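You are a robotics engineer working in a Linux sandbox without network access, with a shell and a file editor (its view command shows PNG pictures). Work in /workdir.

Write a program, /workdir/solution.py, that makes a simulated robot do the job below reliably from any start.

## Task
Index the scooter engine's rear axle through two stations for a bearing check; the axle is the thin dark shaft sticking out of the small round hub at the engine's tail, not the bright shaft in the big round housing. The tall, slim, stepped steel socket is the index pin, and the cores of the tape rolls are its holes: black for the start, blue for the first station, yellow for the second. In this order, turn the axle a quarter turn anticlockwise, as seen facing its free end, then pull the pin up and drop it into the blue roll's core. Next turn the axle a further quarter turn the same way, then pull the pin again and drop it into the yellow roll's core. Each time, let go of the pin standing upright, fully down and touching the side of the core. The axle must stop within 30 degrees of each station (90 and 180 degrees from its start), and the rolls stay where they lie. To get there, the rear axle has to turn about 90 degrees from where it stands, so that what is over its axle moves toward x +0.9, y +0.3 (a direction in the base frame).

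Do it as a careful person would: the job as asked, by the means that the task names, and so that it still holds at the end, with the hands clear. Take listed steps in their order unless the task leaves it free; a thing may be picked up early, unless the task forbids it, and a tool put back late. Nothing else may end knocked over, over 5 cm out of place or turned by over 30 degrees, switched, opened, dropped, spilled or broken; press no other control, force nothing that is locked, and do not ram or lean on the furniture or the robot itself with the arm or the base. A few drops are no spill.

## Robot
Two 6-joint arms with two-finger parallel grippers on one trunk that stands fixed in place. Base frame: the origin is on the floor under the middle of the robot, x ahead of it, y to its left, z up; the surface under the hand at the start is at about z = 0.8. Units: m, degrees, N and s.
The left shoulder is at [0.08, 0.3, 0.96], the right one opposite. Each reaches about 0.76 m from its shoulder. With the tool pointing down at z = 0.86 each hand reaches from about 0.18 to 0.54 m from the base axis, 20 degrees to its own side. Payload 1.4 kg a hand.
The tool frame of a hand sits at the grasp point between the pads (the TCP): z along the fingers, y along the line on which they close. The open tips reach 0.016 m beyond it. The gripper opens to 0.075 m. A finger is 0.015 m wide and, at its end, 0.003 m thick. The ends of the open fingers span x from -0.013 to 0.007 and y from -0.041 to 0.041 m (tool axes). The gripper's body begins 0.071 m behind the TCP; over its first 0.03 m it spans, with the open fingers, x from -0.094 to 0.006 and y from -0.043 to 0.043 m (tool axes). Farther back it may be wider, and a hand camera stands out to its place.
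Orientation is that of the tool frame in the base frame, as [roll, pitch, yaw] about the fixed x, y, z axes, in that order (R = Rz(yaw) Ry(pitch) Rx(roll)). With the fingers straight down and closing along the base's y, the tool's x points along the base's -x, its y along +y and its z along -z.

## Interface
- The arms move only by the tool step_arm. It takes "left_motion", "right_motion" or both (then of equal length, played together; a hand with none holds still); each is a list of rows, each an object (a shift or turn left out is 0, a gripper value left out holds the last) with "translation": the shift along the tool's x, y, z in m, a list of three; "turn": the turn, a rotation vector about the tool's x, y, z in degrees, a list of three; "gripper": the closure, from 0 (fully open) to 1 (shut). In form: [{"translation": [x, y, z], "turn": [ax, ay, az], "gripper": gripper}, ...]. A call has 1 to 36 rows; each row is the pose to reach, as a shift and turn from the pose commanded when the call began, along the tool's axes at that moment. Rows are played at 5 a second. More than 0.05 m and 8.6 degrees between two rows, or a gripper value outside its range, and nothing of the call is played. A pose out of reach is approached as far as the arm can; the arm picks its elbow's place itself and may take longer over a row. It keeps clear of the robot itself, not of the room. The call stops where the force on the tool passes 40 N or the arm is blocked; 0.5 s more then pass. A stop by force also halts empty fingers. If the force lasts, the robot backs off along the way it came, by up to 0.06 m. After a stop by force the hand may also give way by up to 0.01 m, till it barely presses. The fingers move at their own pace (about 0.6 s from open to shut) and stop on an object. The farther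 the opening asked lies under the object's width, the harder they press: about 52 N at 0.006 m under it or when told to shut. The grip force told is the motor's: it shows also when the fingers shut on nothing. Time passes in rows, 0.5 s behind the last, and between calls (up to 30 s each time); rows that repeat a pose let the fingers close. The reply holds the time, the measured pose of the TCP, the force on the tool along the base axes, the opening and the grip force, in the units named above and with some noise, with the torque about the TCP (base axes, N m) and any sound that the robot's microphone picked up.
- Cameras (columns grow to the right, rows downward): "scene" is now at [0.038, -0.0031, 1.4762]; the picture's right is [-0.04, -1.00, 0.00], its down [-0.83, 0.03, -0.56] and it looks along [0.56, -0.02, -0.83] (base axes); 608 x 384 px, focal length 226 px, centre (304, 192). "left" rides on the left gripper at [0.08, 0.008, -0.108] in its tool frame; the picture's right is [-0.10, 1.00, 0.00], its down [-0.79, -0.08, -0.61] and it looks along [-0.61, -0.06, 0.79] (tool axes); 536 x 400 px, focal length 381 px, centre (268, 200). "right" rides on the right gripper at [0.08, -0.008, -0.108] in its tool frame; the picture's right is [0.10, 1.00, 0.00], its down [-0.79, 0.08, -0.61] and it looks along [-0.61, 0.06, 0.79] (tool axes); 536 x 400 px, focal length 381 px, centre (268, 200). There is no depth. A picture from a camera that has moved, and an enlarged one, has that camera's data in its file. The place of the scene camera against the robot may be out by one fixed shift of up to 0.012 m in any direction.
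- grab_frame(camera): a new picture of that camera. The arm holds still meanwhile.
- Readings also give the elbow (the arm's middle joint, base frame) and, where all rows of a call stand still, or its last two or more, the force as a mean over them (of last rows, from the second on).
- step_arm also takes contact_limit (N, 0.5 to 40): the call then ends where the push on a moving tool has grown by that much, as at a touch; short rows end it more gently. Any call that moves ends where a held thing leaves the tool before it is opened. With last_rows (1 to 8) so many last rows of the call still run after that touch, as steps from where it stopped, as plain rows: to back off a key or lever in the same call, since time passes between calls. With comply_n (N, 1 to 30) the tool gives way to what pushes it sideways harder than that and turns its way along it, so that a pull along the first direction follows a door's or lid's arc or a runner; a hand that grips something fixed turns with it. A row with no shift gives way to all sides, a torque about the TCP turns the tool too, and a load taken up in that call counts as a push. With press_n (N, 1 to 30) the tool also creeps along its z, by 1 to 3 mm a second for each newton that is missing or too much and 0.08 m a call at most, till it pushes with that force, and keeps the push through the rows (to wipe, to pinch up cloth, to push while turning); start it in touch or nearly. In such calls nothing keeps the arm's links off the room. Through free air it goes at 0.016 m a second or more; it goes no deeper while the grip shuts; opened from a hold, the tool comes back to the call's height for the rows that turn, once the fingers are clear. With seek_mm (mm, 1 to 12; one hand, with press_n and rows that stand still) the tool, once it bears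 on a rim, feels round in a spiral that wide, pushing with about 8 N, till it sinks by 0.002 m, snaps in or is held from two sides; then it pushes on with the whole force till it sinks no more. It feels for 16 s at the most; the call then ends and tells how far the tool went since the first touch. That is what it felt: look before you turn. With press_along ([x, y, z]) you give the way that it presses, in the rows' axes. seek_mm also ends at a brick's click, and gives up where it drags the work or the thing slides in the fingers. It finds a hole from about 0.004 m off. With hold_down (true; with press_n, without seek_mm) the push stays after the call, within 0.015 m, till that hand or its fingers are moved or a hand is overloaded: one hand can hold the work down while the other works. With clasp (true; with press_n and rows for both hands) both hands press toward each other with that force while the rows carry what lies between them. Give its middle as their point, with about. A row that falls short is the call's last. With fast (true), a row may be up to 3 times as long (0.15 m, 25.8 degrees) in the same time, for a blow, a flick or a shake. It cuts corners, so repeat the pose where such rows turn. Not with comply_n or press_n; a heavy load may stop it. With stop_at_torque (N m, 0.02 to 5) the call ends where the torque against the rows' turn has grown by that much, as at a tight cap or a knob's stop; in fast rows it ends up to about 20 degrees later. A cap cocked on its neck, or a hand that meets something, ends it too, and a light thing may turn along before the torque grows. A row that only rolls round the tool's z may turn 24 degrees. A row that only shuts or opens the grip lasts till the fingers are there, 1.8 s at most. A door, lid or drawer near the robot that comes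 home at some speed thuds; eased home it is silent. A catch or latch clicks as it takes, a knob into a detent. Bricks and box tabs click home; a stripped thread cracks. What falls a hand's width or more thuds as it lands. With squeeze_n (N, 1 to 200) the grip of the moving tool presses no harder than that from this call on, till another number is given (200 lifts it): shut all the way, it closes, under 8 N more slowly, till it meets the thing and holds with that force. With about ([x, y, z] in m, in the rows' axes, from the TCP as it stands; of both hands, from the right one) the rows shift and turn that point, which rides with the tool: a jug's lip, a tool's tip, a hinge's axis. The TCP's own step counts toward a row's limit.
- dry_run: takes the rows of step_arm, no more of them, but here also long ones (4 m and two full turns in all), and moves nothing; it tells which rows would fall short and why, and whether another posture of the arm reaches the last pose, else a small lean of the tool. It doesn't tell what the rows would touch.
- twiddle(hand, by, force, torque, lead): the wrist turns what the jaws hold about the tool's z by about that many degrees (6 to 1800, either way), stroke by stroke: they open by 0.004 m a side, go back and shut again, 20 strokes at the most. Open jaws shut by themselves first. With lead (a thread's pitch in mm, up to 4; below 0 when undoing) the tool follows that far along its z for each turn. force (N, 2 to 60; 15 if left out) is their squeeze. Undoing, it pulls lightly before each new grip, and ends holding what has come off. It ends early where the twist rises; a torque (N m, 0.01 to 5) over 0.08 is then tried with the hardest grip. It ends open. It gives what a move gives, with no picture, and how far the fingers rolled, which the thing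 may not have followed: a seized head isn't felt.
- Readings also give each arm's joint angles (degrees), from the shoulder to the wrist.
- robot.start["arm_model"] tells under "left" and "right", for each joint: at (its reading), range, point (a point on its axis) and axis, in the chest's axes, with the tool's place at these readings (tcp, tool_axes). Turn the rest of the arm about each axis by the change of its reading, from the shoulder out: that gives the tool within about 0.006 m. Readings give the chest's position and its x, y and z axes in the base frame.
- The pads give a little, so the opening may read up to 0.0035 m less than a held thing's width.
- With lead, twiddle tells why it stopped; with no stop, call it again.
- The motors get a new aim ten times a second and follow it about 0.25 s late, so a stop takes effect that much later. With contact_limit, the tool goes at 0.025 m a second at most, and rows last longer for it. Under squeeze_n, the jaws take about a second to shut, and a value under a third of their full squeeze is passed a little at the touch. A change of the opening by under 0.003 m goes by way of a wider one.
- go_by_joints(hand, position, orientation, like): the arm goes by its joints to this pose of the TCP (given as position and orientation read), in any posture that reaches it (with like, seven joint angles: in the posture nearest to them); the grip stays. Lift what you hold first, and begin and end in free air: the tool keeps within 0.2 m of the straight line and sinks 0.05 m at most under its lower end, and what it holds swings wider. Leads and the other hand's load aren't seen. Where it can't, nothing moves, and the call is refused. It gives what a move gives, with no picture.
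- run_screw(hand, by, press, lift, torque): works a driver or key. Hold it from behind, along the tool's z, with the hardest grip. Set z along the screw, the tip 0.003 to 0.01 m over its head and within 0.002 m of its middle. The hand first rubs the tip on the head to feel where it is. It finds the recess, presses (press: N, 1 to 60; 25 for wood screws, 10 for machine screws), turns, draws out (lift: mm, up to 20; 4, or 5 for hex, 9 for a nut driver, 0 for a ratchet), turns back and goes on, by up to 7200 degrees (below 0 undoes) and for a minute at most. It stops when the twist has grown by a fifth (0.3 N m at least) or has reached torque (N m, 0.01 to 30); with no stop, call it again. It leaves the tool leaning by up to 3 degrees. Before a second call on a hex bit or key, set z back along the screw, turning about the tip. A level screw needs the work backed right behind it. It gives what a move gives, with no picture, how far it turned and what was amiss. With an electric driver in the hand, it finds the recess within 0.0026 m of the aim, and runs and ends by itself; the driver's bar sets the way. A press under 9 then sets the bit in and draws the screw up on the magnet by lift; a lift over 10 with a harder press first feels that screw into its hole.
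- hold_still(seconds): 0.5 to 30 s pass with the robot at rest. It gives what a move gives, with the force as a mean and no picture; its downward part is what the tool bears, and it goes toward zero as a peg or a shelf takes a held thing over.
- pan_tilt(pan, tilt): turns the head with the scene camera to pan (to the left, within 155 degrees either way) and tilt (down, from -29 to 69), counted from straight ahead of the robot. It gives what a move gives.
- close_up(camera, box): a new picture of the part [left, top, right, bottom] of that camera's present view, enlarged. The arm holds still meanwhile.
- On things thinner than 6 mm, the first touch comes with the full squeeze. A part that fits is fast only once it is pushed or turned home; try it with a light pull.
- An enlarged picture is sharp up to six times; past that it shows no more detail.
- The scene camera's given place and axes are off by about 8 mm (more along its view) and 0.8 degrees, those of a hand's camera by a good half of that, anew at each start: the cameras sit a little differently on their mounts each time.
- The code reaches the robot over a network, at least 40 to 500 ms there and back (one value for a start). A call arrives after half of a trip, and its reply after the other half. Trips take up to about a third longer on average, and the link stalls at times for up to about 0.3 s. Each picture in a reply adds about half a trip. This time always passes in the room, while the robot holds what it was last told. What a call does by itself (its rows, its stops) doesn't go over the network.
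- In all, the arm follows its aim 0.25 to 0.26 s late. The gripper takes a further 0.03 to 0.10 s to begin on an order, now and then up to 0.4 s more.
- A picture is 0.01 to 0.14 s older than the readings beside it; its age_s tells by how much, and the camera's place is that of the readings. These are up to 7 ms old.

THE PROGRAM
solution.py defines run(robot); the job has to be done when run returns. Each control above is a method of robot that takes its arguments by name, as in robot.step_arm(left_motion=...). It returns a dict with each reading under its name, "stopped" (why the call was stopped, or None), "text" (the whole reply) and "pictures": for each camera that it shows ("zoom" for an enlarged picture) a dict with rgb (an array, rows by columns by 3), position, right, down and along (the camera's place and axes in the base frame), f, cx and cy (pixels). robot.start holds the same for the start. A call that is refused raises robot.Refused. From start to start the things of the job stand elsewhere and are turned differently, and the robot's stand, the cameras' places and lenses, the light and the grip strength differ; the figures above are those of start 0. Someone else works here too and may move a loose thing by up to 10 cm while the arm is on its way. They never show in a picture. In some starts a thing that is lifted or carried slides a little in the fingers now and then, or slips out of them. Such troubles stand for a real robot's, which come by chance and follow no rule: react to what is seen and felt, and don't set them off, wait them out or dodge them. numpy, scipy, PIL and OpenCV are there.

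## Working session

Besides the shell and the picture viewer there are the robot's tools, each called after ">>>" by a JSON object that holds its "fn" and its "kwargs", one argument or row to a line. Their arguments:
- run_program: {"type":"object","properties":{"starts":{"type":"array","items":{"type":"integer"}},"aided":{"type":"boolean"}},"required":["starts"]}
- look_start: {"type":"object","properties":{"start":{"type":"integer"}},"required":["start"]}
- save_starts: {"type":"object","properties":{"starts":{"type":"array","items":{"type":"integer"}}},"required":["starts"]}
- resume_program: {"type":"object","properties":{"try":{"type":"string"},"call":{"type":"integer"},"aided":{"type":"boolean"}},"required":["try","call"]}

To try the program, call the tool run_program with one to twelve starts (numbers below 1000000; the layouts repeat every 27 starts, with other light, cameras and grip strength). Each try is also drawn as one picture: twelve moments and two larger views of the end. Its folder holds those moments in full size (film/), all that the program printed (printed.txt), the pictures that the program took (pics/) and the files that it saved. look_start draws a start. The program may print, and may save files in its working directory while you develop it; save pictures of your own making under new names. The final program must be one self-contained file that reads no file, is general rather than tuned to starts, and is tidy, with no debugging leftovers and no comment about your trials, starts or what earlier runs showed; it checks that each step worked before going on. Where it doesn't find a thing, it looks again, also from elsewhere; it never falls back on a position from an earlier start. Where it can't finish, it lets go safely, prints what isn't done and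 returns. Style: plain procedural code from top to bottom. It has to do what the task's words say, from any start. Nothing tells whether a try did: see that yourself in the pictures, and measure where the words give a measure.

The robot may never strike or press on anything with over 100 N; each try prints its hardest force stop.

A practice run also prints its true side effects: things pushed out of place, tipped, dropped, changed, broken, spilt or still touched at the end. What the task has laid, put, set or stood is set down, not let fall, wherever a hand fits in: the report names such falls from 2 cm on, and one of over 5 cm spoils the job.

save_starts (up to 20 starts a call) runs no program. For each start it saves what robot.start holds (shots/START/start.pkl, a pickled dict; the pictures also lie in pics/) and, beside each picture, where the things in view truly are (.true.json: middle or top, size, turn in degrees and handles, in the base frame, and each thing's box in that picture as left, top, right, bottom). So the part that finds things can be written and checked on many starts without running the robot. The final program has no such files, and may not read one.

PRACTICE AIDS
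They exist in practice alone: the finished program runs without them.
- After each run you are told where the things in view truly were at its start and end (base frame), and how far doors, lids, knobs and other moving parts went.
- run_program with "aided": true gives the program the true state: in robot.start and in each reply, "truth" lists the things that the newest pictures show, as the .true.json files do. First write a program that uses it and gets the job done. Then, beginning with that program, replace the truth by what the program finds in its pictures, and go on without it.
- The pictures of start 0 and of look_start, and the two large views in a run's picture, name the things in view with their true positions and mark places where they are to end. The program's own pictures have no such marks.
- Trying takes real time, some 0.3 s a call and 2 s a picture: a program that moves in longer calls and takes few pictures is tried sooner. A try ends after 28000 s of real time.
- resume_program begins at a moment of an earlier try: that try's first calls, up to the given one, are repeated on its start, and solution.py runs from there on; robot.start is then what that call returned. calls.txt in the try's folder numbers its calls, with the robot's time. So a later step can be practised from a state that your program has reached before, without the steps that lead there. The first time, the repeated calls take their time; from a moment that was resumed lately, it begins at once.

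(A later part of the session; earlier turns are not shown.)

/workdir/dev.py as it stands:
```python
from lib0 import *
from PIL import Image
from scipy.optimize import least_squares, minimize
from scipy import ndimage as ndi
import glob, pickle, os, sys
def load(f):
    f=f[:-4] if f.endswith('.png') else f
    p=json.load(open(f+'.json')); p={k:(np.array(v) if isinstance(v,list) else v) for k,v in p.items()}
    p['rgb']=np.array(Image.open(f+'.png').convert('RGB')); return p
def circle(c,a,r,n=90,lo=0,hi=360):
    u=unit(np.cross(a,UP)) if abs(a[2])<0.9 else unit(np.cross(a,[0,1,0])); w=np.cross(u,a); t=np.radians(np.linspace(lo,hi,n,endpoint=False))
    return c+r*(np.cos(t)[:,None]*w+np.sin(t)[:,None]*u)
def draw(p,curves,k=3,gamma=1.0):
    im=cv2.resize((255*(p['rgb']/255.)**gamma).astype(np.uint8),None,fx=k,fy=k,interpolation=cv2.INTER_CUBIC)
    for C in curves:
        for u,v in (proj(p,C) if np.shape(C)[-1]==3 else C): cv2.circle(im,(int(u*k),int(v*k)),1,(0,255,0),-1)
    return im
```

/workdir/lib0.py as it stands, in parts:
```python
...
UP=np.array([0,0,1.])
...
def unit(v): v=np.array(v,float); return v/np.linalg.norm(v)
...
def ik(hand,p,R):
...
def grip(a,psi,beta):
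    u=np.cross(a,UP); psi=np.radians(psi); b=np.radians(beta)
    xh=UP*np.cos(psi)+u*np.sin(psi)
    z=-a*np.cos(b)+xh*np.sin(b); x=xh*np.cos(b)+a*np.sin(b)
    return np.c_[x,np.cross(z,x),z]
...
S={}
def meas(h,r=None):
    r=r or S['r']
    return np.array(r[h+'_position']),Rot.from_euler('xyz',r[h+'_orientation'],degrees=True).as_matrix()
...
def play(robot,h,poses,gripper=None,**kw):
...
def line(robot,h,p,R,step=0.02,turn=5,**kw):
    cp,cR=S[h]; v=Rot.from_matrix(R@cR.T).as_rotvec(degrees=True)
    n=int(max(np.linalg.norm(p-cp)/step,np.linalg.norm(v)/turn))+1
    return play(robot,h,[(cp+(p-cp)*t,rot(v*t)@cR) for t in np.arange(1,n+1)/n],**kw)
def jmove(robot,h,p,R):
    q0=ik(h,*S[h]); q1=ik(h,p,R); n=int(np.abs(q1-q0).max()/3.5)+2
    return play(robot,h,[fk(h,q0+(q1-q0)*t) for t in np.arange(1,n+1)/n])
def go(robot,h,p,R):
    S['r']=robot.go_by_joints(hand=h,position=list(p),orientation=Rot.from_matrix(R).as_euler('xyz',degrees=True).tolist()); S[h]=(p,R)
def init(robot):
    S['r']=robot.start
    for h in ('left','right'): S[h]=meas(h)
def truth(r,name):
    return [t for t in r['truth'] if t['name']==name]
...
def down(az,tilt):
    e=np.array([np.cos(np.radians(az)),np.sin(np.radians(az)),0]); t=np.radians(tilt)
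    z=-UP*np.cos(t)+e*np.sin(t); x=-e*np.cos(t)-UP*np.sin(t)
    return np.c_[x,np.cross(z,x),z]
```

View /workdir/my/a.png

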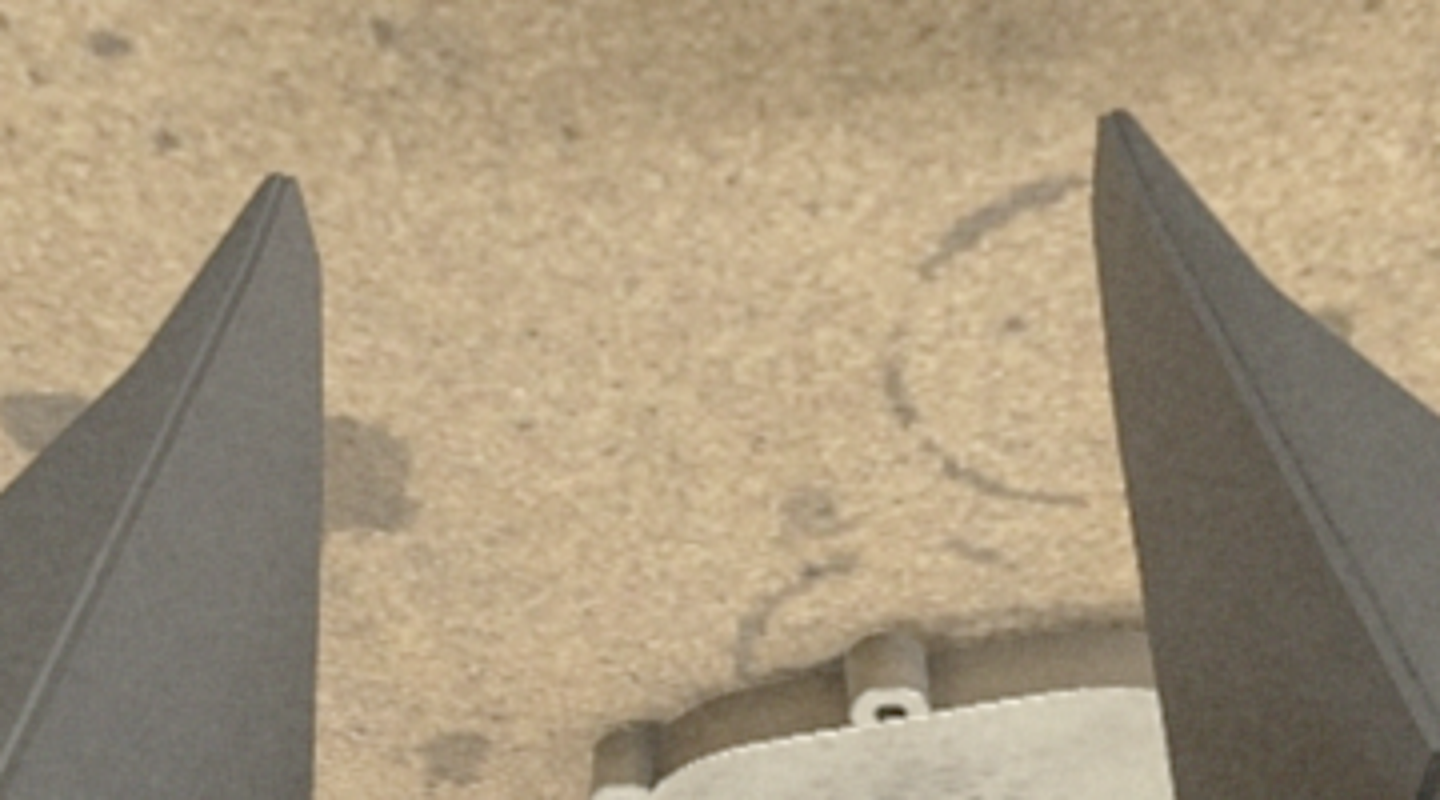

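```bash
cd /workdir; cat > vis0.py <<'E'
from scipy import ndimage
from scipy.optimize import least_squares

def project(pic, points):
    d = points - pic["position"]
    depth = d @ pic["along"]
    return np.stack([pic["cx"] + pic["f"] * (d @ pic["right"]) / depth,
                     pic["cy"] + pic["f"] * (d @ pic["down"]) / depth], -1)

def ray(pic, u, v):
    return pic["along"] + (u - pic["cx"]) / pic["f"] * pic["right"] + (v - pic["cy"]) / pic["f"] * pic["down"]

def across(axis):
    first = unit(np.cross(axis, UP if abs(axis[2]) < 0.8 else [1.0, 0, 0]))
    return first, np.cross(axis, first)

def ring(centre, axis, radius, sign, count=48):
    first, second = across(axis)
    angle = np.arange(count)[:, None] * 2 * np.pi / count
    out = np.cos(angle) * first + np.sin(angle) * second
    return np.stack([centre + radius * out, np.cross(axis, out), sign * out], 1)

def segment(start, end, bright, count):
    share = (np.arange(count)[:, None] + 0.5) / count
    points = start + share * (end - start)
    return np.stack([points, np.broadcast_to(unit(end - start), points.shape), np.broadcast_to(bright, points.shape)], 1)

def in_picture(pic, outline):
    at = project(pic, outline[:, 0])
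    along = project(pic, outline[:, 0] + 1e-4 * outline[:, 1]) - at
    bright = project(pic, outline[:, 0] + 1e-4 * outline[:, 2]) - at
    normal = along[:, ::-1] * [1, -1] / np.linalg.norm(along, axis=1, keepdims=True)
    return at, normal * np.sign((normal * bright).sum(1, keepdims=True))

def brightness(pic, blur=0.8):
    return np.log(cv2.GaussianBlur(pic["rgb"].astype(np.float32).mean(2), (0, 0), blur) + 12)

def search(pic, image, outline, spread, depths, blur=1.2, floor=0.03):
    smooth = cv2.GaussianBlur(image, (0, 0), blur)
    dv, du = np.gradient(smooth)
    size = np.hypot(du, dv) + floor
    pad = 2 * spread + 1
    du, dv = np.pad(du / size, pad), np.pad(dv / size, pad)
    middle = outline[:, 0].mean(0)
    best = (-1, None)
    for depth in depths:
        shift = depth * unit(middle - pic["position"])
        moved = outline + np.array([shift, np.zeros(3), np.zeros(3)])
        at, normal = in_picture(pic, moved)
        votes = np.zeros((pad, pad), np.float32)
        for (u, v), (nu, nv) in zip(np.floor(at).astype(int) + pad - spread, normal):
            if 0 <= u <= du.shape[1] - pad and 0 <= v <= du.shape[0] - pad:
                votes += nu * du[v:v + pad, u:u + pad] + nv * dv[v:v + pad, u:u + pad]
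        v, u = np.unravel_index(votes.argmax(), votes.shape)
        if votes[v, u] / len(at) > best[0]:
            scale = (middle + shift - pic["position"]) @ pic["along"] / pic["f"]
            best = (votes[v, u] / len(at), shift + scale * ((u - spread) * pic["right"] + (v - spread) * pic["down"]))
    return best

def sample(image, at):
    return ndimage.map_coordinates(image, [at[..., 1] - 0.5, at[..., 0] - 0.5], order=1, mode="nearest")

def snap(image, at, normal, reach, least):
    steps = np.arange(-reach - 0.5, reach + 0.6, 0.25)
    profile = sample(image, at[:, None] + steps[:, None] * normal[:, None])
    slope = profile[:, 4:] - profile[:, :-4]
    peak = slope.argmax(1)
    rows = np.arange(len(at))
    inner = np.clip(peak, 2, slope.shape[1] - 3)
    low, top, high = (slope[rows, inner + k] for k in (-2, 0, 2))
    fine = np.clip((high - low) / np.maximum(2 * top - low - high, 1e-6), -1, 1)
    inside = ((at > 2) & (at < np.array(image.shape[::-1]) - 2)).all(1)
    found = inside & (peak == inner) & (top > least)
    return at + (steps[2:-2][inner] + 0.25 * fine)[:, None] * normal, found

def fit(pic, image, model, start, loose, reaches=(4, 2.5, 2), least=0.03):
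    x = np.array(start, float)
    for reach in reaches:
        at, normal = in_picture(pic, model(x))
        edge, found = snap(image, at, normal, reach, least)
        def misfit(x):
            off = ((project(pic, model(x)[:, 0]) - edge) * normal).sum(1)
            return np.r_[off[found], 0.3 * (x - start) / loose]
        result = least_squares(misfit, x, x_scale=loose, loss="cauchy", f_scale=0.2 * reach, diff_step=None)
        x = result.x
    good = np.abs(result.fun[:found.sum()]) < 0.5 * reaches[-1]
    return x, good.sum() / len(found), (edge, normal, found)
E
cat > t2.py <<'E'
from dev import *
exec(open('vis0.py').read())
Ss=sorted(int(x) for x in os.listdir('shots') if os.path.exists(f'shots/{x}/start.pkl'))
def toolpic(d,h):
    p=dict(d['pictures'][h]); P,R=meas(h,d)
    for k in ('right','down','along'): p[k]=R.T@p[k]
    p['position']=R.T@(p['position']-P); return p
V=np.array([[-28,0,-13],[-5.5,0,9],[4,0,9],[6,2,6],[6,5.5,-20],[6,16,-46]])*1e-3
def fingers(V,g=0.0375):
    out=[]
    for s in (-1,1):
        W=(V+[0,g,0])*[1,s,1]
        for i,(b,n) in enumerate((([0,-s,0],12),([0,-s,0],4),([0,0,1],2),([0,s,0],10),([0,s,0],10))):
            out.append(segment(W[i],W[i+1],np.array(b,float),n))
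    return np.concatenate(out)
pics=[toolpic(pickle.load(open(f'shots/{s}/start.pkl','rb')),h) for h in ('left','right') for s in Ss]
ims=[brightness(p) for p in pics]
Z=np.zeros(3)
offs=[search(p,i,fingers(V),26,np.arange(-0.014,0.0141,0.002)) for p,i in zip(pics,ims)]
print(np.round([o[0] for o in offs],2)); offs=np.array([o[1] for o in offs])
for it in range(4):
    E=[]
    for k,(p,i) in enumerate(zip(pics,ims)):
        offs[k],q,e=fit(p,i,lambda x:fingers(V)+np.array([x,Z,Z]),offs[k],np.full(3,0.01)); E.append((e,q))
    V0=V.copy()
    def f(x):
        Vn=V0+x.reshape(6,3); F=fingers(Vn)[:,0]; r=[]
        for p,o,((edge,normal,found),q) in zip(pics,offs,E): r.append(((project(p,F+o)-edge)*normal).sum(1)[found])
        w=np.array([[1,300,1]]*3+[[300,1,1]]*3)
        return np.r_[np.concatenate(r),(x.reshape(6,3)*w).ravel()*500]
    s=least_squares(f,np.zeros(18),x_scale=1e-3,loss='soft_l1',f_scale=0.5); V=V0+s.x.reshape(6,3)
    m=offs.mean(0); m[1]=0; V+=m; offs-=m
    print(np.median(np.abs(s.fun)),(V*1000).round(1).tolist(),m)
print(np.round([e[1] for e in E],2))
n=len(Ss); print(offs[:n].mean(0),offs[n:].mean(0)); print((offs*1000).round(1)[:12]); print(np.array([[o@p[k] for k in ('right','down','along')] for o,p in zip(offs,pics)]).std(0), np.abs(offs).max(0))
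np.save('my/V.npy',V)
M=[draw(pics[k],[fingers(V)[:,0]+offs[k]],2,0.7)[260:600,100:1000] for k in (0,1,7,15,30,35,36,47)]
Image.fromarray(np.vstack([np.hstack(M[i:i+2]) for i in range(0,8,2)])).save('my/a.png')
E
time python3 t2.py
```

```text
[0.75 0.75 0.61 0.71 0.73 0.64 0.6  0.54 0.71 0.6  0.64 0.66 0.58 0.58 0.59 0.64 0.57 0.69 0.67 0.66 0.59 0.66 0.55 0.43 0.74 0.73 0.66 0.49 0.54 0.67 0.47 0.62 0.67 0.69 0.49 0.47 0.43 0.51 0.55
 0.6  0.54 0.47 0.43 0.62 0.5  0.63 0.66 0.53 0.55 0.49 0.45 0.42 0.6  0.68 0.51 0.66 0.4  0.49]
0.2678626129454861 [[-24.0, 0.0, -9.4], [-4.3, -0.0, 13.7], [6.9, -0.0, 13.5], [9.0, 1.5, 10.3], [9.0, 5.7, -15.7], [9.0, 16.2, -41.0]] [0.003  0.     0.0049]
0.25474587731260545 [[-23.6, -0.0, -9.8], [-4.5, -0.0, 13.6], [6.7, -0.0, 13.3], [9.1, 1.2, 9.9], [9.1, 5.9, -16.2], [9.1, 16.3, -41.1]] [ 0.0001  0.     -0.0001]
0.23296114198869883 [[-23.5, -0.0, -9.9], [-4.5, -0.0, 13.5], [6.5, -0.0, 13.3], [9.1, 1.2, 9.8], [9.1, 5.9, -16.3], [9.1, 16.3, -41.2]] [ 0.0001  0.     -0.0001]
0.23661364501942678 [[-23.4, -0.0, -9.9], [-4.5, -0.0, 13.5], [6.4, -0.0, 13.3], [9.2, 1.2, 9.8], [9.2, 5.9, -16.3], [9.2, 16.3, -41.3]] [ 0.  0. -0.]
[0.83 0.92 0.92 0.96 0.75 0.68 0.59 0.91 0.95 0.89 0.67 0.99 0.91 0.62 0.96 0.91 1.   0.99 1.   0.95 0.97 0.93 0.91 0.99 1.   0.99 0.88 0.91 0.89 0.95 0.59 0.64 0.78 0.97 0.83 0.76 0.76 0.78 0.82
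 0.64 0.66 0.68 0.68 0.96 0.67 0.78 0.64 0.59 0.66 0.83 0.87 0.55 0.75 0.93 0.62 0.75 0.49 0.57]
[-0.      0.0007  0.0004] [ 0.      0.0007 -0.0004]
[[-3.7  1.5 -1.7]
 [-2.4 -0.4 -4.3]
 [ 3.   3.5  0.3]
 [-4.6 -0.8  5. ]
 [-0.8 -4.4 -3.2]
 [-0.9  0.9  6.6]
 [-4.3  3.5 -2.9]
 [ 2.9  0.3  0.3]
 [-3.3 -0.7  0.1]
 [ 3.5 -0.2 -1.1]
 [-3.5 -0.5  4.2]
 [-1.   5.2  1.6]]
[0.0032 0.0029 0.0063] [0.0125 0.008  0.0135]
real	0m17.817s
user	0m17.964s
sys	0m0.502s
```

View /workdir/my/a.png

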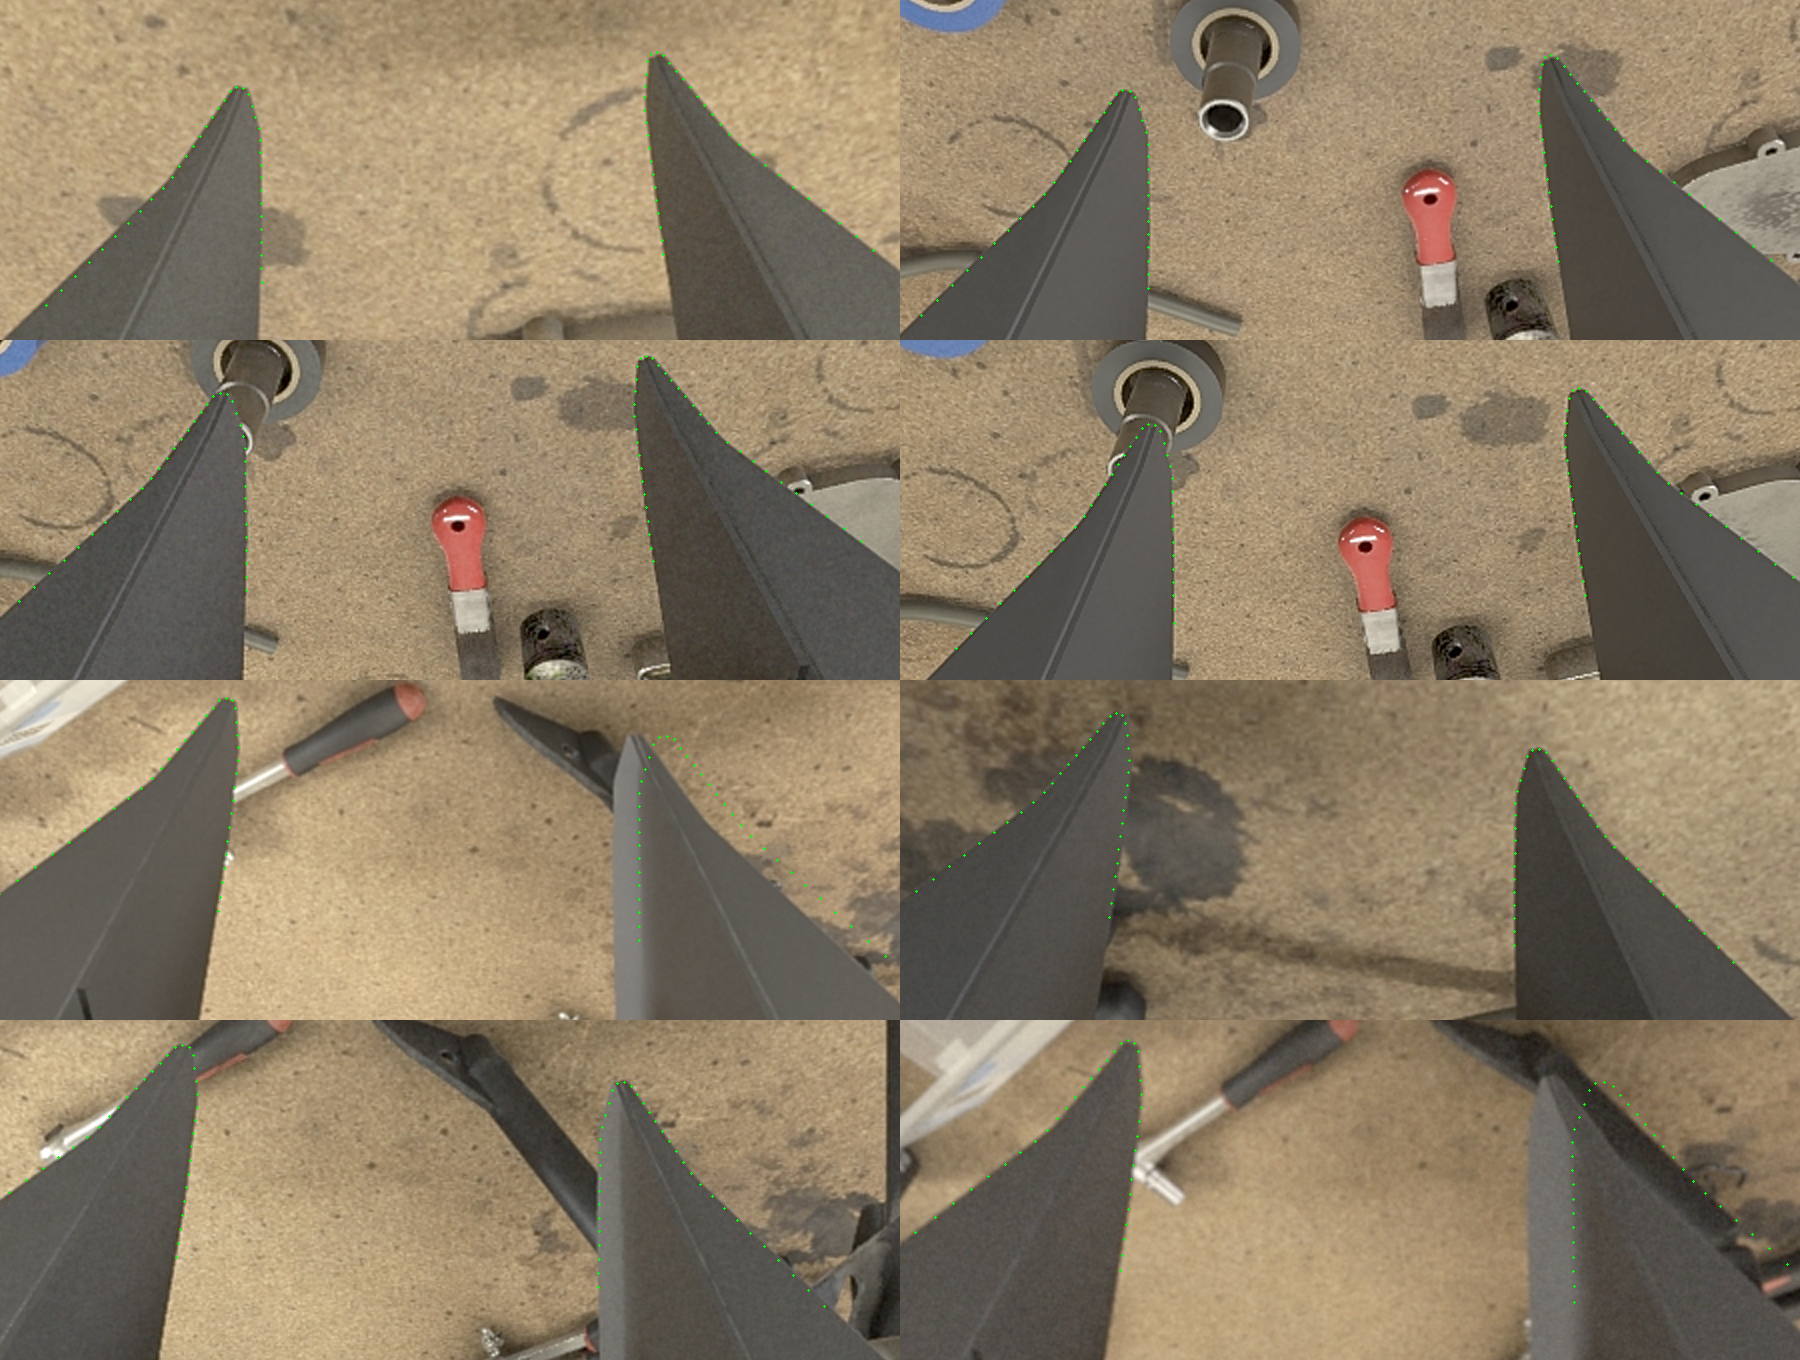

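```bash
cd /workdir; cat > t3.py <<'E'
exec(open('t2.py').read().split("pics=[")[0])
V=np.load('my/V.npy')
pics=[toolpic(pickle.load(open(f'shots/{s}/start.pkl','rb')),h) for h in ('left','right') for s in Ss]
def warm(p):
    r=cv2.GaussianBlur(p['rgb'].astype(np.float32),(0,0),0.8)
    return np.log(np.maximum(1.6*r[...,0]-1.0*r[...,2],0)+12)
ims=[warm(p) for p in pics]
Z=np.zeros(3)
offs=[search(p,i,fingers(V),26,np.arange(-0.016,0.0161,0.002)) for p,i in zip(pics,ims)]
print(np.round([o[0] for o in offs],2)); offs=np.array([o[1] for o in offs])
for it in range(4):
    E=[]
    for k,(p,i) in enumerate(zip(pics,ims)):
        offs[k],q,e=fit(p,i,lambda x:fingers(V)+np.array([x,Z,Z]),offs[k],np.full(3,0.01)); E.append((e,q))
    V0=V.copy(); ok=np.array([e[1]>0.8 for e in E])
    def f(x):
        Vn=V0+x.reshape(6,3); F=fingers(Vn)[:,0]; r=[]
        for p,o,((edge,normal,found),q) in zip(pics,offs,E):
            if q>0.8: r.append(((project(p,F+o)-edge)*normal).sum(1)[found])
        w=np.array([[1,300,1]]*3+[[300,1,1]]*3)
        return np.r_[np.concatenate(r),(x.reshape(6,3)*w).ravel()*500]
    s=least_squares(f,np.zeros(18),x_scale=1e-3,loss='soft_l1',f_scale=0.5); V=V0+s.x.reshape(6,3)
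    m=offs[ok].mean(0); m[1]=0; V+=m; offs-=m
    print(ok.sum(),np.median(np.abs(s.fun)),(V*1000).round(1).tolist(),m)
print(np.round([e[1] for e in E],2))
C=np.array([[o@p[k] for k in ('right','down','along')] for o,p in zip(offs,pics)])
print(C[ok].std(0)); print((C[ok]*1000).round(1).T)
np.save('my/V2.npy',V)
E
time python3 t3.py
```

```text
[0.86 0.83 0.84 0.85 0.85 0.78 0.69 0.86 0.83 0.85 0.85 0.75 0.8  0.81 0.86 0.77 0.85 0.86 0.73 0.79 0.87 0.84 0.78 0.78 0.85 0.86 0.88 0.81 0.8  0.85 0.72 0.8  0.83 0.83 0.66 0.7  0.64 0.56 0.77
 0.71 0.73 0.65 0.67 0.79 0.66 0.86 0.75 0.63 0.69 0.58 0.74 0.68 0.85 0.84 0.73 0.76 0.62 0.62]
38 0.21921969587628107 [[-23.3, -0.0, -9.4], [-4.6, -0.0, 14.1], [6.2, -0.0, 14.2], [9.2, 1.1, 10.6], [9.2, 5.9, -15.6], [9.2, 16.4, -40.6]] [0.0001 0.     0.0007]
40 0.22121186802619408 [[-23.3, -0.0, -9.2], [-4.7, -0.0, 14.2], [6.1, -0.0, 14.5], [9.1, 1.1, 10.8], [9.1, 5.9, -15.4], [9.1, 16.4, -40.4]] [-0.0001  0.      0.0002]
40 0.21870585042006835 [[-23.3, -0.0, -9.2], [-4.7, -0.0, 14.2], [6.0, 0.0, 14.5], [9.1, 1.1, 10.8], [9.1, 5.9, -15.4], [9.1, 16.4, -40.4]] [-0.  0.  0.]
41 0.21686720651575514 [[-23.3, -0.0, -9.2], [-4.7, -0.0, 14.2], [6.1, 0.0, 14.5], [9.1, 1.1, 10.8], [9.1, 5.9, -15.4], [9.1, 16.4, -40.4]] [-0.  0. -0.]
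[0.84 0.99 0.92 0.97 0.75 0.7  0.55 0.93 0.96 0.92 0.67 0.97 0.91 0.63 0.96 0.95 1.   0.99 0.97 0.99 0.99 0.96 0.92 1.   0.96 1.   0.76 0.96 0.92 0.96 0.89 0.68 0.84 0.97 0.83 0.82 0.82 0.74 0.83
 0.63 0.89 0.87 0.71 0.99 0.72 0.78 0.61 0.57 0.74 0.82 0.88 0.87 0.8  0.96 0.83 0.67 0.87 0.72]
[0.0028 0.0025 0.006 ]
[[  1.8  -0.2   3.2  -0.3   0.   -0.4  -0.6   5.2   2.6   1.7   4.4   0.6   0.5   7.1  -3.2  -0.1  -2.9   1.2   2.    0.2   0.2  -2.3   1.2   0.6  -0.   -2.3  -3.9   3.9  -1.8  -5.8   1.9   2.2
   -1.3  -5.3  -7.3  -1.7   2.7   0.4   2.1   0.6  -1. ]
 [  4.6   5.1  -2.2   1.3  -1.8   3.3  -1.4  -0.    1.2  -3.1   3.6  -1.8   1.5  -0.9   2.2   0.1  -0.6  -1.4  -6.2   2.9   2.6  -3.2  -0.3   1.7  -2.9   3.    1.5  -1.    0.7  -0.9  -0.   -0.3
    2.9  -4.   -2.6  -3.1  -2.2  -3.3   2.5  -0.2   0.1]
 [ -0.3  -2.9  -2.8   5.9  -2.4   1.2  -3.9   0.6  -0.5  -1.8  -3.2  -5.3   6.2   4.9 -14.3  -7.9   0.6  -1.2   1.1 -13.9   3.7  -4.3   6.8   2.    3.4   6.1   5.4   6.4  -0.9  -6.9   7.1  -2.5
   12.3   8.3  -9.   -6.9  -9.2   7.6   2.8   4.3   1.3]]
real	0m11.961s
user	0m12.196s
sys	0m0.315s
```

```bash
cd /workdir; cat > main.py <<'E'
def jshow(h,tag):
    r=S['r']; p,R=meas(h); cp,cR=S[h]
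    print(f'{tag:8s}','t',r['time'],r['stopped'],'err',np.round((p-cp)*1000,1),'p',np.round((p-S['o'])*1000,1),'dq',np.round(np.array(r[h+'_joint angles'])-ik(h,cp,cR),1)[[0,1,3,4,5,6]],'F',r[h+'_ft_force'])
def tests(robot,h):
    p,R=S[h]; S['o']=p
    jshow(h,'start')
    for i in range(3): S['r']=robot.hold_still(seconds=1.5); jshow(h,'hold')
    for i in range(2): play(robot,h,[(p,R)]*3); jshow(h,'same')
    for ax in (2,1,0):
        for d in (2,4,6,10,8,6,2,-2,-6,0):
            play(robot,h,[(p+np.eye(3)[ax]*d/1000,R)]*2); jshow(h,f'{ax}:{d}')
def run(robot):
    init(robot)
    t=truth(robot.start,'rear axle')[0]; a=unit([-0.326,0.945,0]); G=np.array(t['centre'])+0.02*a
    h='right'; beta=35
    p,R=S[h]; go(robot,h,np.array([p[0]-0.03,p[1]+0.03,1.02]),R)
    jmove(robot,h,np.array([0.35,G[1]+0.15,1.08]),down(30,20))
    R=grip(a,100,beta)
    jmove(robot,h,G+0.09*a+[-0.05,0,0.06],R)
    line(robot,h,G+0.05*a,grip(a,85,beta))
    tests(robot,h)
    h='left'; go(robot,h,np.array([0.42,0.2,0.95]),down(-15,15)); line(robot,h,np.array([0.42,0.2,0.88]),down(-15,15))
    tests(robot,h)
E
cat lib0.py main.py > solution.py
```

```text
(no output)
```

>>> {"fn": "run_program", "kwargs": {
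  "starts": [0],
  "aided": true
}}

```text
start 0: the program ran to its end; ended at 102 s after 76 calls; force stops 0; side effects: none; picture: runs/007_start0/film.png
truly, at the start (base frame, m): rear axle middle [0.758, -0.287, 0.909], turned to 0.0 degrees (shut 0.0, open 360.0); deep socket middle [0.45, 0.05, 0.84], turned -90.0 degrees; insulating tape middle [0.345, -0.037, 0.809], turned -49.0 degrees; insulating tape middle [0.378, -0.164, 0.809], turned 148.0 degrees; centre stand middle [0.412, -0.456, 0.905], turned to -0.0 degrees (shut 85.0, open 0.0); long string of old sealant middle [0.504, -0.453, 0.802]; short string of old sealant middle [0.511, -0.448, 0.802]; grey hose middle [0.584, -0.208, 0.844]; gearbox cover middle [0.597, 0.339, 0.807], turned -86.0 degrees; water pump pliers middle [0.631, -0.434, 0.809], turned -90.0 degrees; insulating tape middle [0.45, 0.05, 0.809], turned -90.0 degrees; pliers handle middle [0.628, -0.418, 0.81], turned to -0.0 degrees (shut -3.0, open 28.0); grease brush middle [0.63, 0.14, 0.808], turned 2.0 degrees; battery pack middle [0.65, 0.45, 0.822], turned -90.0 degrees; piston middle [0.67, 0.19, 0.823], turned -70.0 degrees; scooter engine middle [0.631, -0.476, 1.034], turned -161.0 degrees
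truly, at the end (base frame, m): rear axle middle [0.758, -0.287, 0.909], turned to 0.0 degrees (shut 0.0, open 360.0); deep socket middle [0.45, 0.05, 0.84], turned -90.0 degrees; insulating tape middle [0.345, -0.037, 0.809], turned -49.0 degrees; insulating tape middle [0.378, -0.164, 0.809], turned 148.0 degrees; grey hose middle [0.584, -0.208, 0.844]; insulating tape middle [0.45, 0.05, 0.809], turned -90.0 degrees; grease brush middle [0.63, 0.14, 0.808], turned 2.0 degrees; gearbox cover middle [0.597, 0.339, 0.807], turned -86.0 degrees; pliers handle middle [0.628, -0.418, 0.81], turned to -0.0 degrees (shut -3.0, open 28.0); water pump pliers middle [0.631, -0.434, 0.809], turned -90.0 degrees; brake cable middle [0.973, -0.248, 0.865]; piston middle [0.67, 0.19, 0.823], turned -70.0 degrees; scooter engine middle [0.631, -0.476, 1.034], turned -161.0 degrees; wooden block under the engine's tail middle [0.828, -0.453, 0.826], turned -161.0 degrees; crankshaft middle [0.514, -0.378, 1.063], turned to 0.0 degrees (shut 0.0, open 360.0); carburettor float bowl middle [0.7, 0.27, 0.813], turned -78.0 degrees
truly, parts that move: rear axle turns from 0 (shut) to 360 (open) degrees: 0 at the start, 0 to 0 on the way, 0 at the end; centre stand turns from 85 (shut) to 0 (open) degrees: -0 at the start, -0 to -0 on the way, -0 at the end; pliers handle turns from -3 (shut) to 28 (open) degrees: -0 at the start, -0 to -0 on the way, -0 at the end; engine spark plug turns from 0 (shut) to 360 (open) degrees: 0 at the start, 0 to 0 on the way, 0 at the end; crankshaft turns from 0 (shut) to 360 (open) degrees: 0 at the start, 0 to 0 on the way, 0 at the end
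] p [ 0.9 -0.1 -1.1] dq [-0.  -0.6 -0.4  0.5 -0.  -0.1] F [-1.4, 0.1, 1.4]
2:0      t 79.1 None err [-1.8  0.5 -1. ] p [-1.8  0.5 -1. ] dq [-0.  -0.1  0.4 -0.1 -0.  -0.1] F [-3.5, 1.0, -1.0]
1:2      t 80.2 None err [-1.8 -0.8 -1. ] p [-1.8  1.2 -1. ] dq [ 0.2 -0.   0.3 -0.   0.   0.1] F [-1.6, -0.9, -1.4]
1:4      t 81.3 None err [-1.4 -0.7 -1. ] p [-1.4  3.3 -1. ] dq [0.2 0.1 0.1 0.  0.1 0.2] F [-2.1, -0.1, -0.9]
1:6      t 82.5 None err [-0.7 -1.  -1.1] p [-0.7  5.  -1.1] dq [ 0.2  0.2 -0.   0.   0.2  0.3] F [0.2, -0.7, 0.3]
1:10     t 83.6 None err [ 0.4 -1.  -0.9] p [ 0.4  9.  -0.9] dq [ 0.3  0.3 -0.3  0.1  0.2  0.2] F [1.5, -1.2, 0.1]
1:8      t 84.7 None err [ 0.2  0.4 -1. ] p [ 0.2  8.4 -1. ] dq [-0.   0.2 -0.2  0.1  0.3 -0.1] F [1.2, -0.8, 0.0]
1:6      t 85.9 None err [-0.1  1.8 -0.8] p [-0.1  7.8 -0.8] dq [-0.1  0.1 -0.   0.   0.2 -0.2] F [0.2, -0.5, 0.2]
1:2      t 87.0 None err [-0.7  2.5 -1.1] p [-0.7  4.5 -1.1] dq [-0.3 -0.   0.3 -0.   0.  -0.4] F [-1.2, 0.9, -0.4]
1:-2     t 88.2 None err [-1.6  2.3 -0.6] p [-1.6  0.3 -0.6] dq [-0.3 -0.3  0.5 -0.1 -0.1 -0.5] F [-3.4, 0.4, -0.5]
1:-6     t 89.3 None err [-0.2  1.7  1.3] p [-0.2 -4.3  1.3] dq [-0.3 -0.5  0.3 -0.  -0.3 -0.5] F [-3.2, 1.8, 0.2]
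1:0      t 90.4 None err [ 0.1 -2.   1.4] p [ 0.1 -2.   1.4] dq [ 0.3 -0.1 -0.2  0.1 -0.   0.2] F [-0.8, -0.7, 0.1]
0:2      t 91.5 None err [-1.8 -1.7  0.9] p [ 0.2 -1.7  0.9] dq [ 0.3 -0.4  0.4 -0.  -0.   0.3] F [-3.4, 0.2, -0.3]
0:4      t 92.7 None err [-1.2 -2.1  1.6] p [ 2.8 -2.1  1.6] dq [ 0.3 -0.5  0.3 -0.1  0.   0.3] F [-4.6, 0.9, -0.8]
0:6      t 93.8 None err [-1.3 -1.5  1. ] p [ 4.7 -1.5  1. ] dq [ 0.2 -0.4  0.4 -0.3  0.   0.2] F [-3.8, 1.0, -0.4]
0:10     t 95.0 None err [-1.1 -1.5  1.8] p [ 8.9 -1.5  1.8] dq [ 0.3 -0.5  0.2 -0.1  0.1  0.3] F [-4.7, 0.5, -0.9]
0:8      t 96.1 None err [ 0.8 -1.6  1.8] p [ 8.8 -1.6  1.8] dq [ 0.2 -0.1 -0.3  0.1  0.   0.2] F [-0.4, -0.8, 0.5]
0:6      t 97.2 None err [ 1.2 -1.2  0.2] p [ 7.2 -1.2  0.2] dq [ 0.1  0.3 -0.5  0.2  0.   0.1] F [2.0, -1.4, 1.2]
0:2      t 98.4 None err [-0.6  0.1 -3.8] p [ 1.4  0.1 -3.8] dq [ 0.1  1.  -0.5  0.5 -0.  -0. ] F [3.7, -1.7, 1.0]
0:-2     t 99.5 None err [ 0.2  0.3 -3.7] p [-1.8  0.3 -3.7] dq [-0.   1.  -0.6  0.5 -0.1 -0.2] F [4.5, -1.3, 0.8]
0:-6     t 100.6 None err [ 0.3  0.8 -3.6] p [-5.7  0.8 -3.6] dq [-0.2  0.9 -0.5  0.5 -0.1 -0.3] F [6.1, -1.7, 0.8]
0:0      t 101.8 None err [-2.3  0.1 -0.8] p [-2.3  0.1 -0.8] dq [ 0.1 -0.1  0.4  0.1 -0.  -0.1] F [-3.5, 1.5, -0.9]
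```

```bash
cd /workdir; cat $(ls -d runs/* | tail -1)/printed.txt | sed 's/  */ /g'
```

```text
start t 13.1 None err [-1.4 1.4 2.3] p [-1.4 1.4 2.3] dq [ 0.2 -1.1 0.9 1. 0.2 -0. ] F [-8.5, -2.6, 3.7]
hold t 15.3 None err [-1.3 1. 2.8] p [-1.3 1. 2.8] dq [ 0.2 -1.1 0.9 1. 0.2 -0. ] F [-5.1, -1.7, 3.2]
hold t 17.4 None err [-1.2 0.9 2.9] p [-1.2 0.9 2.9] dq [ 0.2 -1.1 0.8 1. 0.2 -0. ] F [-4.5, -1.4, 2.9]
hold t 19.6 None err [-1.1 0.8 2.9] p [-1.1 0.8 2.9] dq [ 0.2 -1. 0.8 1. 0.2 -0. ] F [-4.3, -0.8, 1.6]
same t 21.0 None err [-1.1 0.8 2.9] p [-1.1 0.8 2.9] dq [ 0.2 -1. 0.8 1. 0.2 -0. ] F [-4.0, -0.4, 2.2]
same t 22.3 None err [-1.1 0.8 3. ] p [-1.1 0.8 3. ] dq [ 0.2 -1. 0.8 1. 0.2 -0. ] F [-4.1, -1.3, 1.9]
2:2 t 23.4 None err [-1.1 0.8 1.1] p [-1.1 0.8 3.1] dq [ 0.2 -0.7 0.6 0.8 0.2 -0. ] F [-3.8, -1.4, 0.6]
2:4 t 24.5 None err [-1. 0.6 -0.8] p [-1. 0.6 3.2] dq [ 0.2 -0.4 0.5 0.6 0.2 -0. ] F [-1.8, 0.5, 0.3]
2:6 t 25.6 None err [-1. 0.5 -2.3] p [-1. 0.5 3.7] dq [ 0.1 -0.2 0.4 0.3 0.2 -0. ] F [3.9, 2.4, -2.4]
2:10 t 26.8 None err [-1. 0.8 -6.6] p [-1. 0.8 3.4] dq [ 0.1 0.5 0.1 -0. 0.2 -0. ] F [2.8, 0.5, -2.4]
2:8 t 27.9 None err [-1. 0.8 -4.8] p [-1. 0.8 3.2] dq [ 0.2 0.1 0.2 0.3 0.2 -0. ] F [-0.3, 0.3, -1.1]
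2:6 t 29.0 None err [-0.9 0.4 -3. ] p [-0.9 0.4 3. ] dq [ 0.1 -0.2 0.4 0.5 0.2 -0. ] F [-0.7, 0.9, -0.7]
2:2 t 30.1 None err [-0.9 0.4 1.2] p [-0.9 0.4 3.2] dq [ 0.1 -0.8 0.6 0.8 0.2 -0. ] F [-2.4, -0.3, 1.0]
2:-2 t 31.2 None err [-0.8 0.2 3. ] p [-0.8 0.2 1. ] dq [ 0.1 -0.6 0.4 0.2 0.2 -0.2] F [-7.7, -2.2, 3.7]
2:-6 t 32.3 None err [-0.5 0.5 4.6] p [-0.5 0.5 -1.4] dq [ 0.1 -0.8 0.4 0.2 0.2 -0.1] F [-5.3, -0.8, 3.3]
2:0 t 33.5 None err [-0.6 0.4 -0.9] p [-0.6 0.4 -0.9] dq [ 0.1 0.2 0.1 -0.4 0.2 -0.1] F [1.4, 1.0, -0.8]
1:2 t 34.7 None err [-0.9 -0.4 -1.1] p [-0.9 1.6 -1.1] dq [-0.1 0.1 0.3 -0.5 -0. -0.1] F [-1.5, -0.8, 0.0]
1:4 t 35.9 None err [-0.6 -1.1 -0.2] p [-0.6 2.9 -0.2] dq [-0.2 -0. 0.3 -0.6 -0.2 -0.1] F [-3.0, -1.2, -0.1]
1:6 t 37.0 None err [-0.9 -2.7 -0.2] p [-0.9 3.3 -0.2] dq [-0.3 -0.1 0.6 -0.7 -0.2 -0. ] F [-3.2, -0.3, 1.3]
1:10 t 38.1 None err [-0.7 -3.3 2.2] p [-0.7 6.7 2.2] dq [-0.3 -0.3 0.6 -0.7 -0.3 0. ] F [-3.7, -2.5, 1.3]
1:8 t 39.2 None err [-0.6 -1.6 2.4] p [-0.6 6.4 2.4] dq [-0.2 -0.3 0.3 -0.6 -0.1 -0. ] F [-1.5, -0.8, 0.2]
1:6 t 40.3 None err [-0.3 -0.3 2.4] p [-0.3 5.7 2.4] dq [ 0. -0.1 0.1 -0.5 0.1 -0. ] F [-1.8, -0.1, 0.2]
1:2 t 41.5 None err [0.1 1.7 2.3] p [0.1 3.7 2.3] dq [ 0.1 0.1 -0.3 -0.4 0.3 -0.1] F [2.5, 2.1, -0.2]
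1:-2 t 42.6 None err [0.3 1.8 0.5] p [ 0.3 -0.2 0.5] dq [ 0.2 0.3 -0.5 -0.1 0.4 -0.2] F [3.2, 2.2, -0.9]
1:-6 t 43.8 None err [ 0. 2.1 -2.2] p [ 0. -3.9 -2.2] dq [ 0.3 0.5 -0.5 0.1 0.4 -0.3] F [2.4, 1.1, -1.8]
1:0 t 44.9 None err [ 0.2 -1. -1.6] p [ 0.2 -1. -1.6] dq [-0.1 0.2 -0. -0.1 -0.1 -0.1] F [-3.3, -1.1, 1.6]
0:2 t 46.0 None err [-0.4 -0.7 1.6] p [ 1.6 -0.7 1.6] dq [-0.1 -0.1 0.2 -0.5 -0.1 -0.2] F [-4.7, -1.9, 1.2]
0:4 t 47.1 None err [ 0.2 -0.3 6.6] p [ 4.2 -0.3 6.6] dq [-0. -0.5 0.1 -0.5 -0. -0.2] F [-4.6, -1.8, 1.9]
0:6 t 48.3 None err [-0.3 -0.3 7. ] p [ 5.7 -0.3 7. ] dq [ 0. -0.5 0.1 -0.6 0. -0.2] F [-7.3, -1.3, 2.4]
0:10 t 49.4 None err [-0.8 -0.3 7. ] p [ 9.2 -0.3 7. ] dq [ 0. -0.6 0.4 -0.7 0.2 -0.2] F [-5.6, -1.4, 1.7]
0:8 t 50.5 None err [0.9 0. 7.1] p [8.9 0. 7.1] dq [-0. -0.3 -0.4 -0.2 0.1 -0.2] F [0.0, 0.5, 1.0]
0:6 t 51.6 None err [ 1.6 -0.4 3. ] p [ 7.6 -0.4 3. ] dq [-0.1 0.1 -0.6 0.1 0. -0.2] F [0.7, 0.2, 0.8]
0:2 t 52.7 None err [ 1.1 -0.3 -4.6] p [ 3.1 -0.3 -4.6] dq [-0.1 0.7 -0.6 0.4 -0.1 -0.2] F [3.4, 0.4, -1.5]
0:-2 t 53.8 None err [ -0.3 -1.3 -13.7] p [ -2.3 -1.3 -13.7] dq [-0.1 1.2 -0.2 0.2 -0.2 -0.1] F [2.7, 1.2, -2.6]
0:-6 t 55.0 None err [ 0.4 -2. -10.3] p [ -5.6 -2. -10.3] dq [-0.2 1.1 -0.3 0.2 -0.2 -0.1] F [8.8, 1.6, -6.5]
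0:0 t 56.1 None err [-0.8 -0.7 -3. ] p [-0.8 -0.7 -3. ] dq [-0. 0.2 0.4 -0.4 -0.1 -0.1] F [-1.8, -1.4, -0.1]
start t 58.7 None err [ 0.8 -0.3 4.4] p [ 0.8 -0.3 4.4] dq [-0. -0.5 -0.3 0.4 -0. -0.1] F [0.8, -0.2, 1.2]
hold t 60.9 None err [ 0.7 -0.3 4.3] p [ 0.7 -0.3 4.3] dq [-0. -0.5 -0.3 0.4 -0. -0.1] F [-0.1, -0.2, 1.9]
hold t 63.1 None err [ 0.6 -0.2 4.2] p [ 0.6 -0.2 4.2] dq [-0. -0.5 -0.3 0.4 -0. -0.1] F [0.6, 0.3, 2.2]
hold t 65.3 None err [ 0.5 -0.2 4. ] p [ 0.5 -0.2 4. ] dq [-0. -0.5 -0.3 0.4 -0. -0.1] F [0.3, 0.0, 1.2]
same t 66.6 None err [ 0.5 -0.2 4. ] p [ 0.5 -0.2 4. ] dq [-0. -0.5 -0.3 0.4 -0. -0.1] F [-0.8, -0.3, 2.0]
same t 67.9 None err [ 0.4 -0.2 3.9] p [ 0.4 -0.2 3.9] dq [-0. -0.5 -0.3 0.4 -0. -0.1] F [-0.2, -1.0, 2.7]
2:2 t 69.0 None err [ 0.4 -0.2 2. ] p [ 0.4 -0.2 4. ] dq [-0. -0.4 0. -0. -0. -0.1] F [-0.7, 0.6, 1.1]
2:4 t 70.1 None err [-0.6 0.1 0.2] p [-0.6 0.1 4.2] dq [-0. -0.3 0.3 -0.1 -0. -0.1] F [-1.2, 0.6, -1.1]
2:6 t 71.2 None err [-1.7 0. -1.7] p [-1.7 0. 4.3] dq [ 0.1 -0.1 0.5 -0.2 -0. -0.1] F [-3.1, 2.0, -1.3]
2:10 t 72.3 None err [-2.4 0.5 -4.1] p [-2.4 0.5 5.9] dq [ 0.1 0.1 0.7 -0.3 -0. -0.1] F [-1.9, 0.7, -1.6]
2:8 t 73.5 None err [-2.3 0.8 -2.1] p [-2.3 0.8 5.9] dq [-0. 0. 0.4 0. -0. -0.1] F [-0.9, 1.0, -0.6]
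2:6 t 74.6 None err [-2. 0.2 -0.2] p [-2. 0.2 5.8] dq [ 0.1 -0.1 0.1 0.3 -0. -0.1] F [-0.9, 0.3, 0.5]
2:2 t 75.8 None err [ 1.3 -0.3 4. ] p [ 1.3 -0.3 6. ] dq [-0. -0.4 -0.5 0.4 -0. -0.1] F [0.6, -0.2, 1.7]
2:-2 t 76.9 None err [ 0.6 -0.7 4.8] p [ 0.6 -0.7 2.8] dq [ 0.1 -0.6 -0.3 0.5 -0. -0.1] F [0.3, -0.1, 1.7]
2:-6 t 78.0 None err [ 0.9 -0.1 4.9] p [ 0.9 -0.1 -1.1] dq [-0. -0.6 -0.4 0.5 -0. -0.1] F [-1.4, 0.1, 1.4]
2:0 t 79.1 None err [-1.8 0.5 -1. ] p [-1.8 0.5 -1. ] dq [-0. -0.1 0.4 -0.1 -0. -0.1] F [-3.5, 1.0, -1.0]
1:2 t 80.2 None err [-1.8 -0.8 -1. ] p [-1.8 1.2 -1. ] dq [ 0.2 -0. 0.3 -0. 0. 0.1] F [-1.6, -0.9, -1.4]
1:4 t 81.3 None err [-1.4 -0.7 -1. ] p [-1.4 3.3 -1. ] dq [0.2 0.1 0.1 0. 0.1 0.2] F [-2.1, -0.1, -0.9]
1:6 t 82.5 None err [-0.7 -1. -1.1] p [-0.7 5. -1.1] dq [ 0.2 0.2 -0. 0. 0.2 0.3] F [0.2, -0.7, 0.3]
1:10 t 83.6 None err [ 0.4 -1. -0.9] p [ 0.4 9. -0.9] dq [ 0.3 0.3 -0.3 0.1 0.2 0.2] F [1.5, -1.2, 0.1]
1:8 t 84.7 None err [ 0.2 0.4 -1. ] p [ 0.2 8.4 -1. ] dq [-0. 0.2 -0.2 0.1 0.3 -0.1] F [1.2, -0.8, 0.0]
1:6 t 85.9 None err [-0.1 1.8 -0.8] p [-0.1 7.8 -0.8] dq [-0.1 0.1 -0. 0. 0.2 -0.2] F [0.2, -0.5, 0.2]
1:2 t 87.0 None err [-0.7 2.5 -1.1] p [-0.7 4.5 -1.1] dq [-0.3 -0. 0.3 -0. 0. -0.4] F [-1.2, 0.9, -0.4]
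1:-2 t 88.2 None err [-1.6 2.3 -0.6] p [-1.6 0.3 -0.6] dq [-0.3 -0.3 0.5 -0.1 -0.1 -0.5] F [-3.4, 0.4, -0.5]
1:-6 t 89.3 None err [-0.2 1.7 1.3] p [-0.2 -4.3 1.3] dq [-0.3 -0.5 0.3 -0. -0.3 -0.5] F [-3.2, 1.8, 0.2]
1:0 t 90.4 None err [ 0.1 -2. 1.4] p [ 0.1 -2. 1.4] dq [ 0.3 -0.1 -0.2 0.1 -0. 0.2] F [-0.8, -0.7, 0.1]
0:2 t 91.5 None err [-1.8 -1.7 0.9] p [ 0.2 -1.7 0.9] dq [ 0.3 -0.4 0.4 -0. -0. 0.3] F [-3.4, 0.2, -0.3]
0:4 t 92.7 None err [-1.2 -2.1 1.6] p [ 2.8 -2.1 1.6] dq [ 0.3 -0.5 0.3 -0.1 0. 0.3] F [-4.6, 0.9, -0.8]
0:6 t 93.8 None err [-1.3 -1.5 1. ] p [ 4.7 -1.5 1. ] dq [ 0.2 -0.4 0.4 -0.3 0. 0.2] F [-3.8, 1.0, -0.4]
0:10 t 95.0 None err [-1.1 -1.5 1.8] p [ 8.9 -1.5 1.8] dq [ 0.3 -0.5 0.2 -0.1 0.1 0.3] F [-4.7, 0.5, -0.9]
0:8 t 96.1 None err [ 0.8 -1.6 1.8] p [ 8.8 -1.6 1.8] dq [ 0.2 -0.1 -0.3 0.1 0. 0.2] F [-0.4, -0.8, 0.5]
0:6 t 97.2 None err [ 1.2 -1.2 0.2] p [ 7.2 -1.2 0.2] dq [ 0.1 0.3 -0.5 0.2 0. 0.1] F [2.0, -1.4, 1.2]
0:2 t 98.4 None err [-0.6 0.1 -3.8] p [ 1.4 0.1 -3.8] dq [ 0.1 1. -0.5 0.5 -0. -0. ] F [3.7, -1.7, 1.0]
0:-2 t 99.5 None err [ 0.2 0.3 -3.7] p [-1.8 0.3 -3.7] dq [-0. 1. -0.6 0.5 -0.1 -0.2] F [4.5, -1.3, 0.8]
0:-6 t 100.6 None err [ 0.3 0.8 -3.6] p [-5.7 0.8 -3.6] dq [-0.2 0.9 -0.5 0.5 -0.1 -0.3] F [6.1, -1.7, 0.8]
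0:0 t 101.8 None err [-2.3 0.1 -0.8] p [-2.3 0.1 -0.8] dq [ 0.1 -0.1 0.4 0.1 -0. -0.1] F [-3.5, 1.5, -0.9]
```

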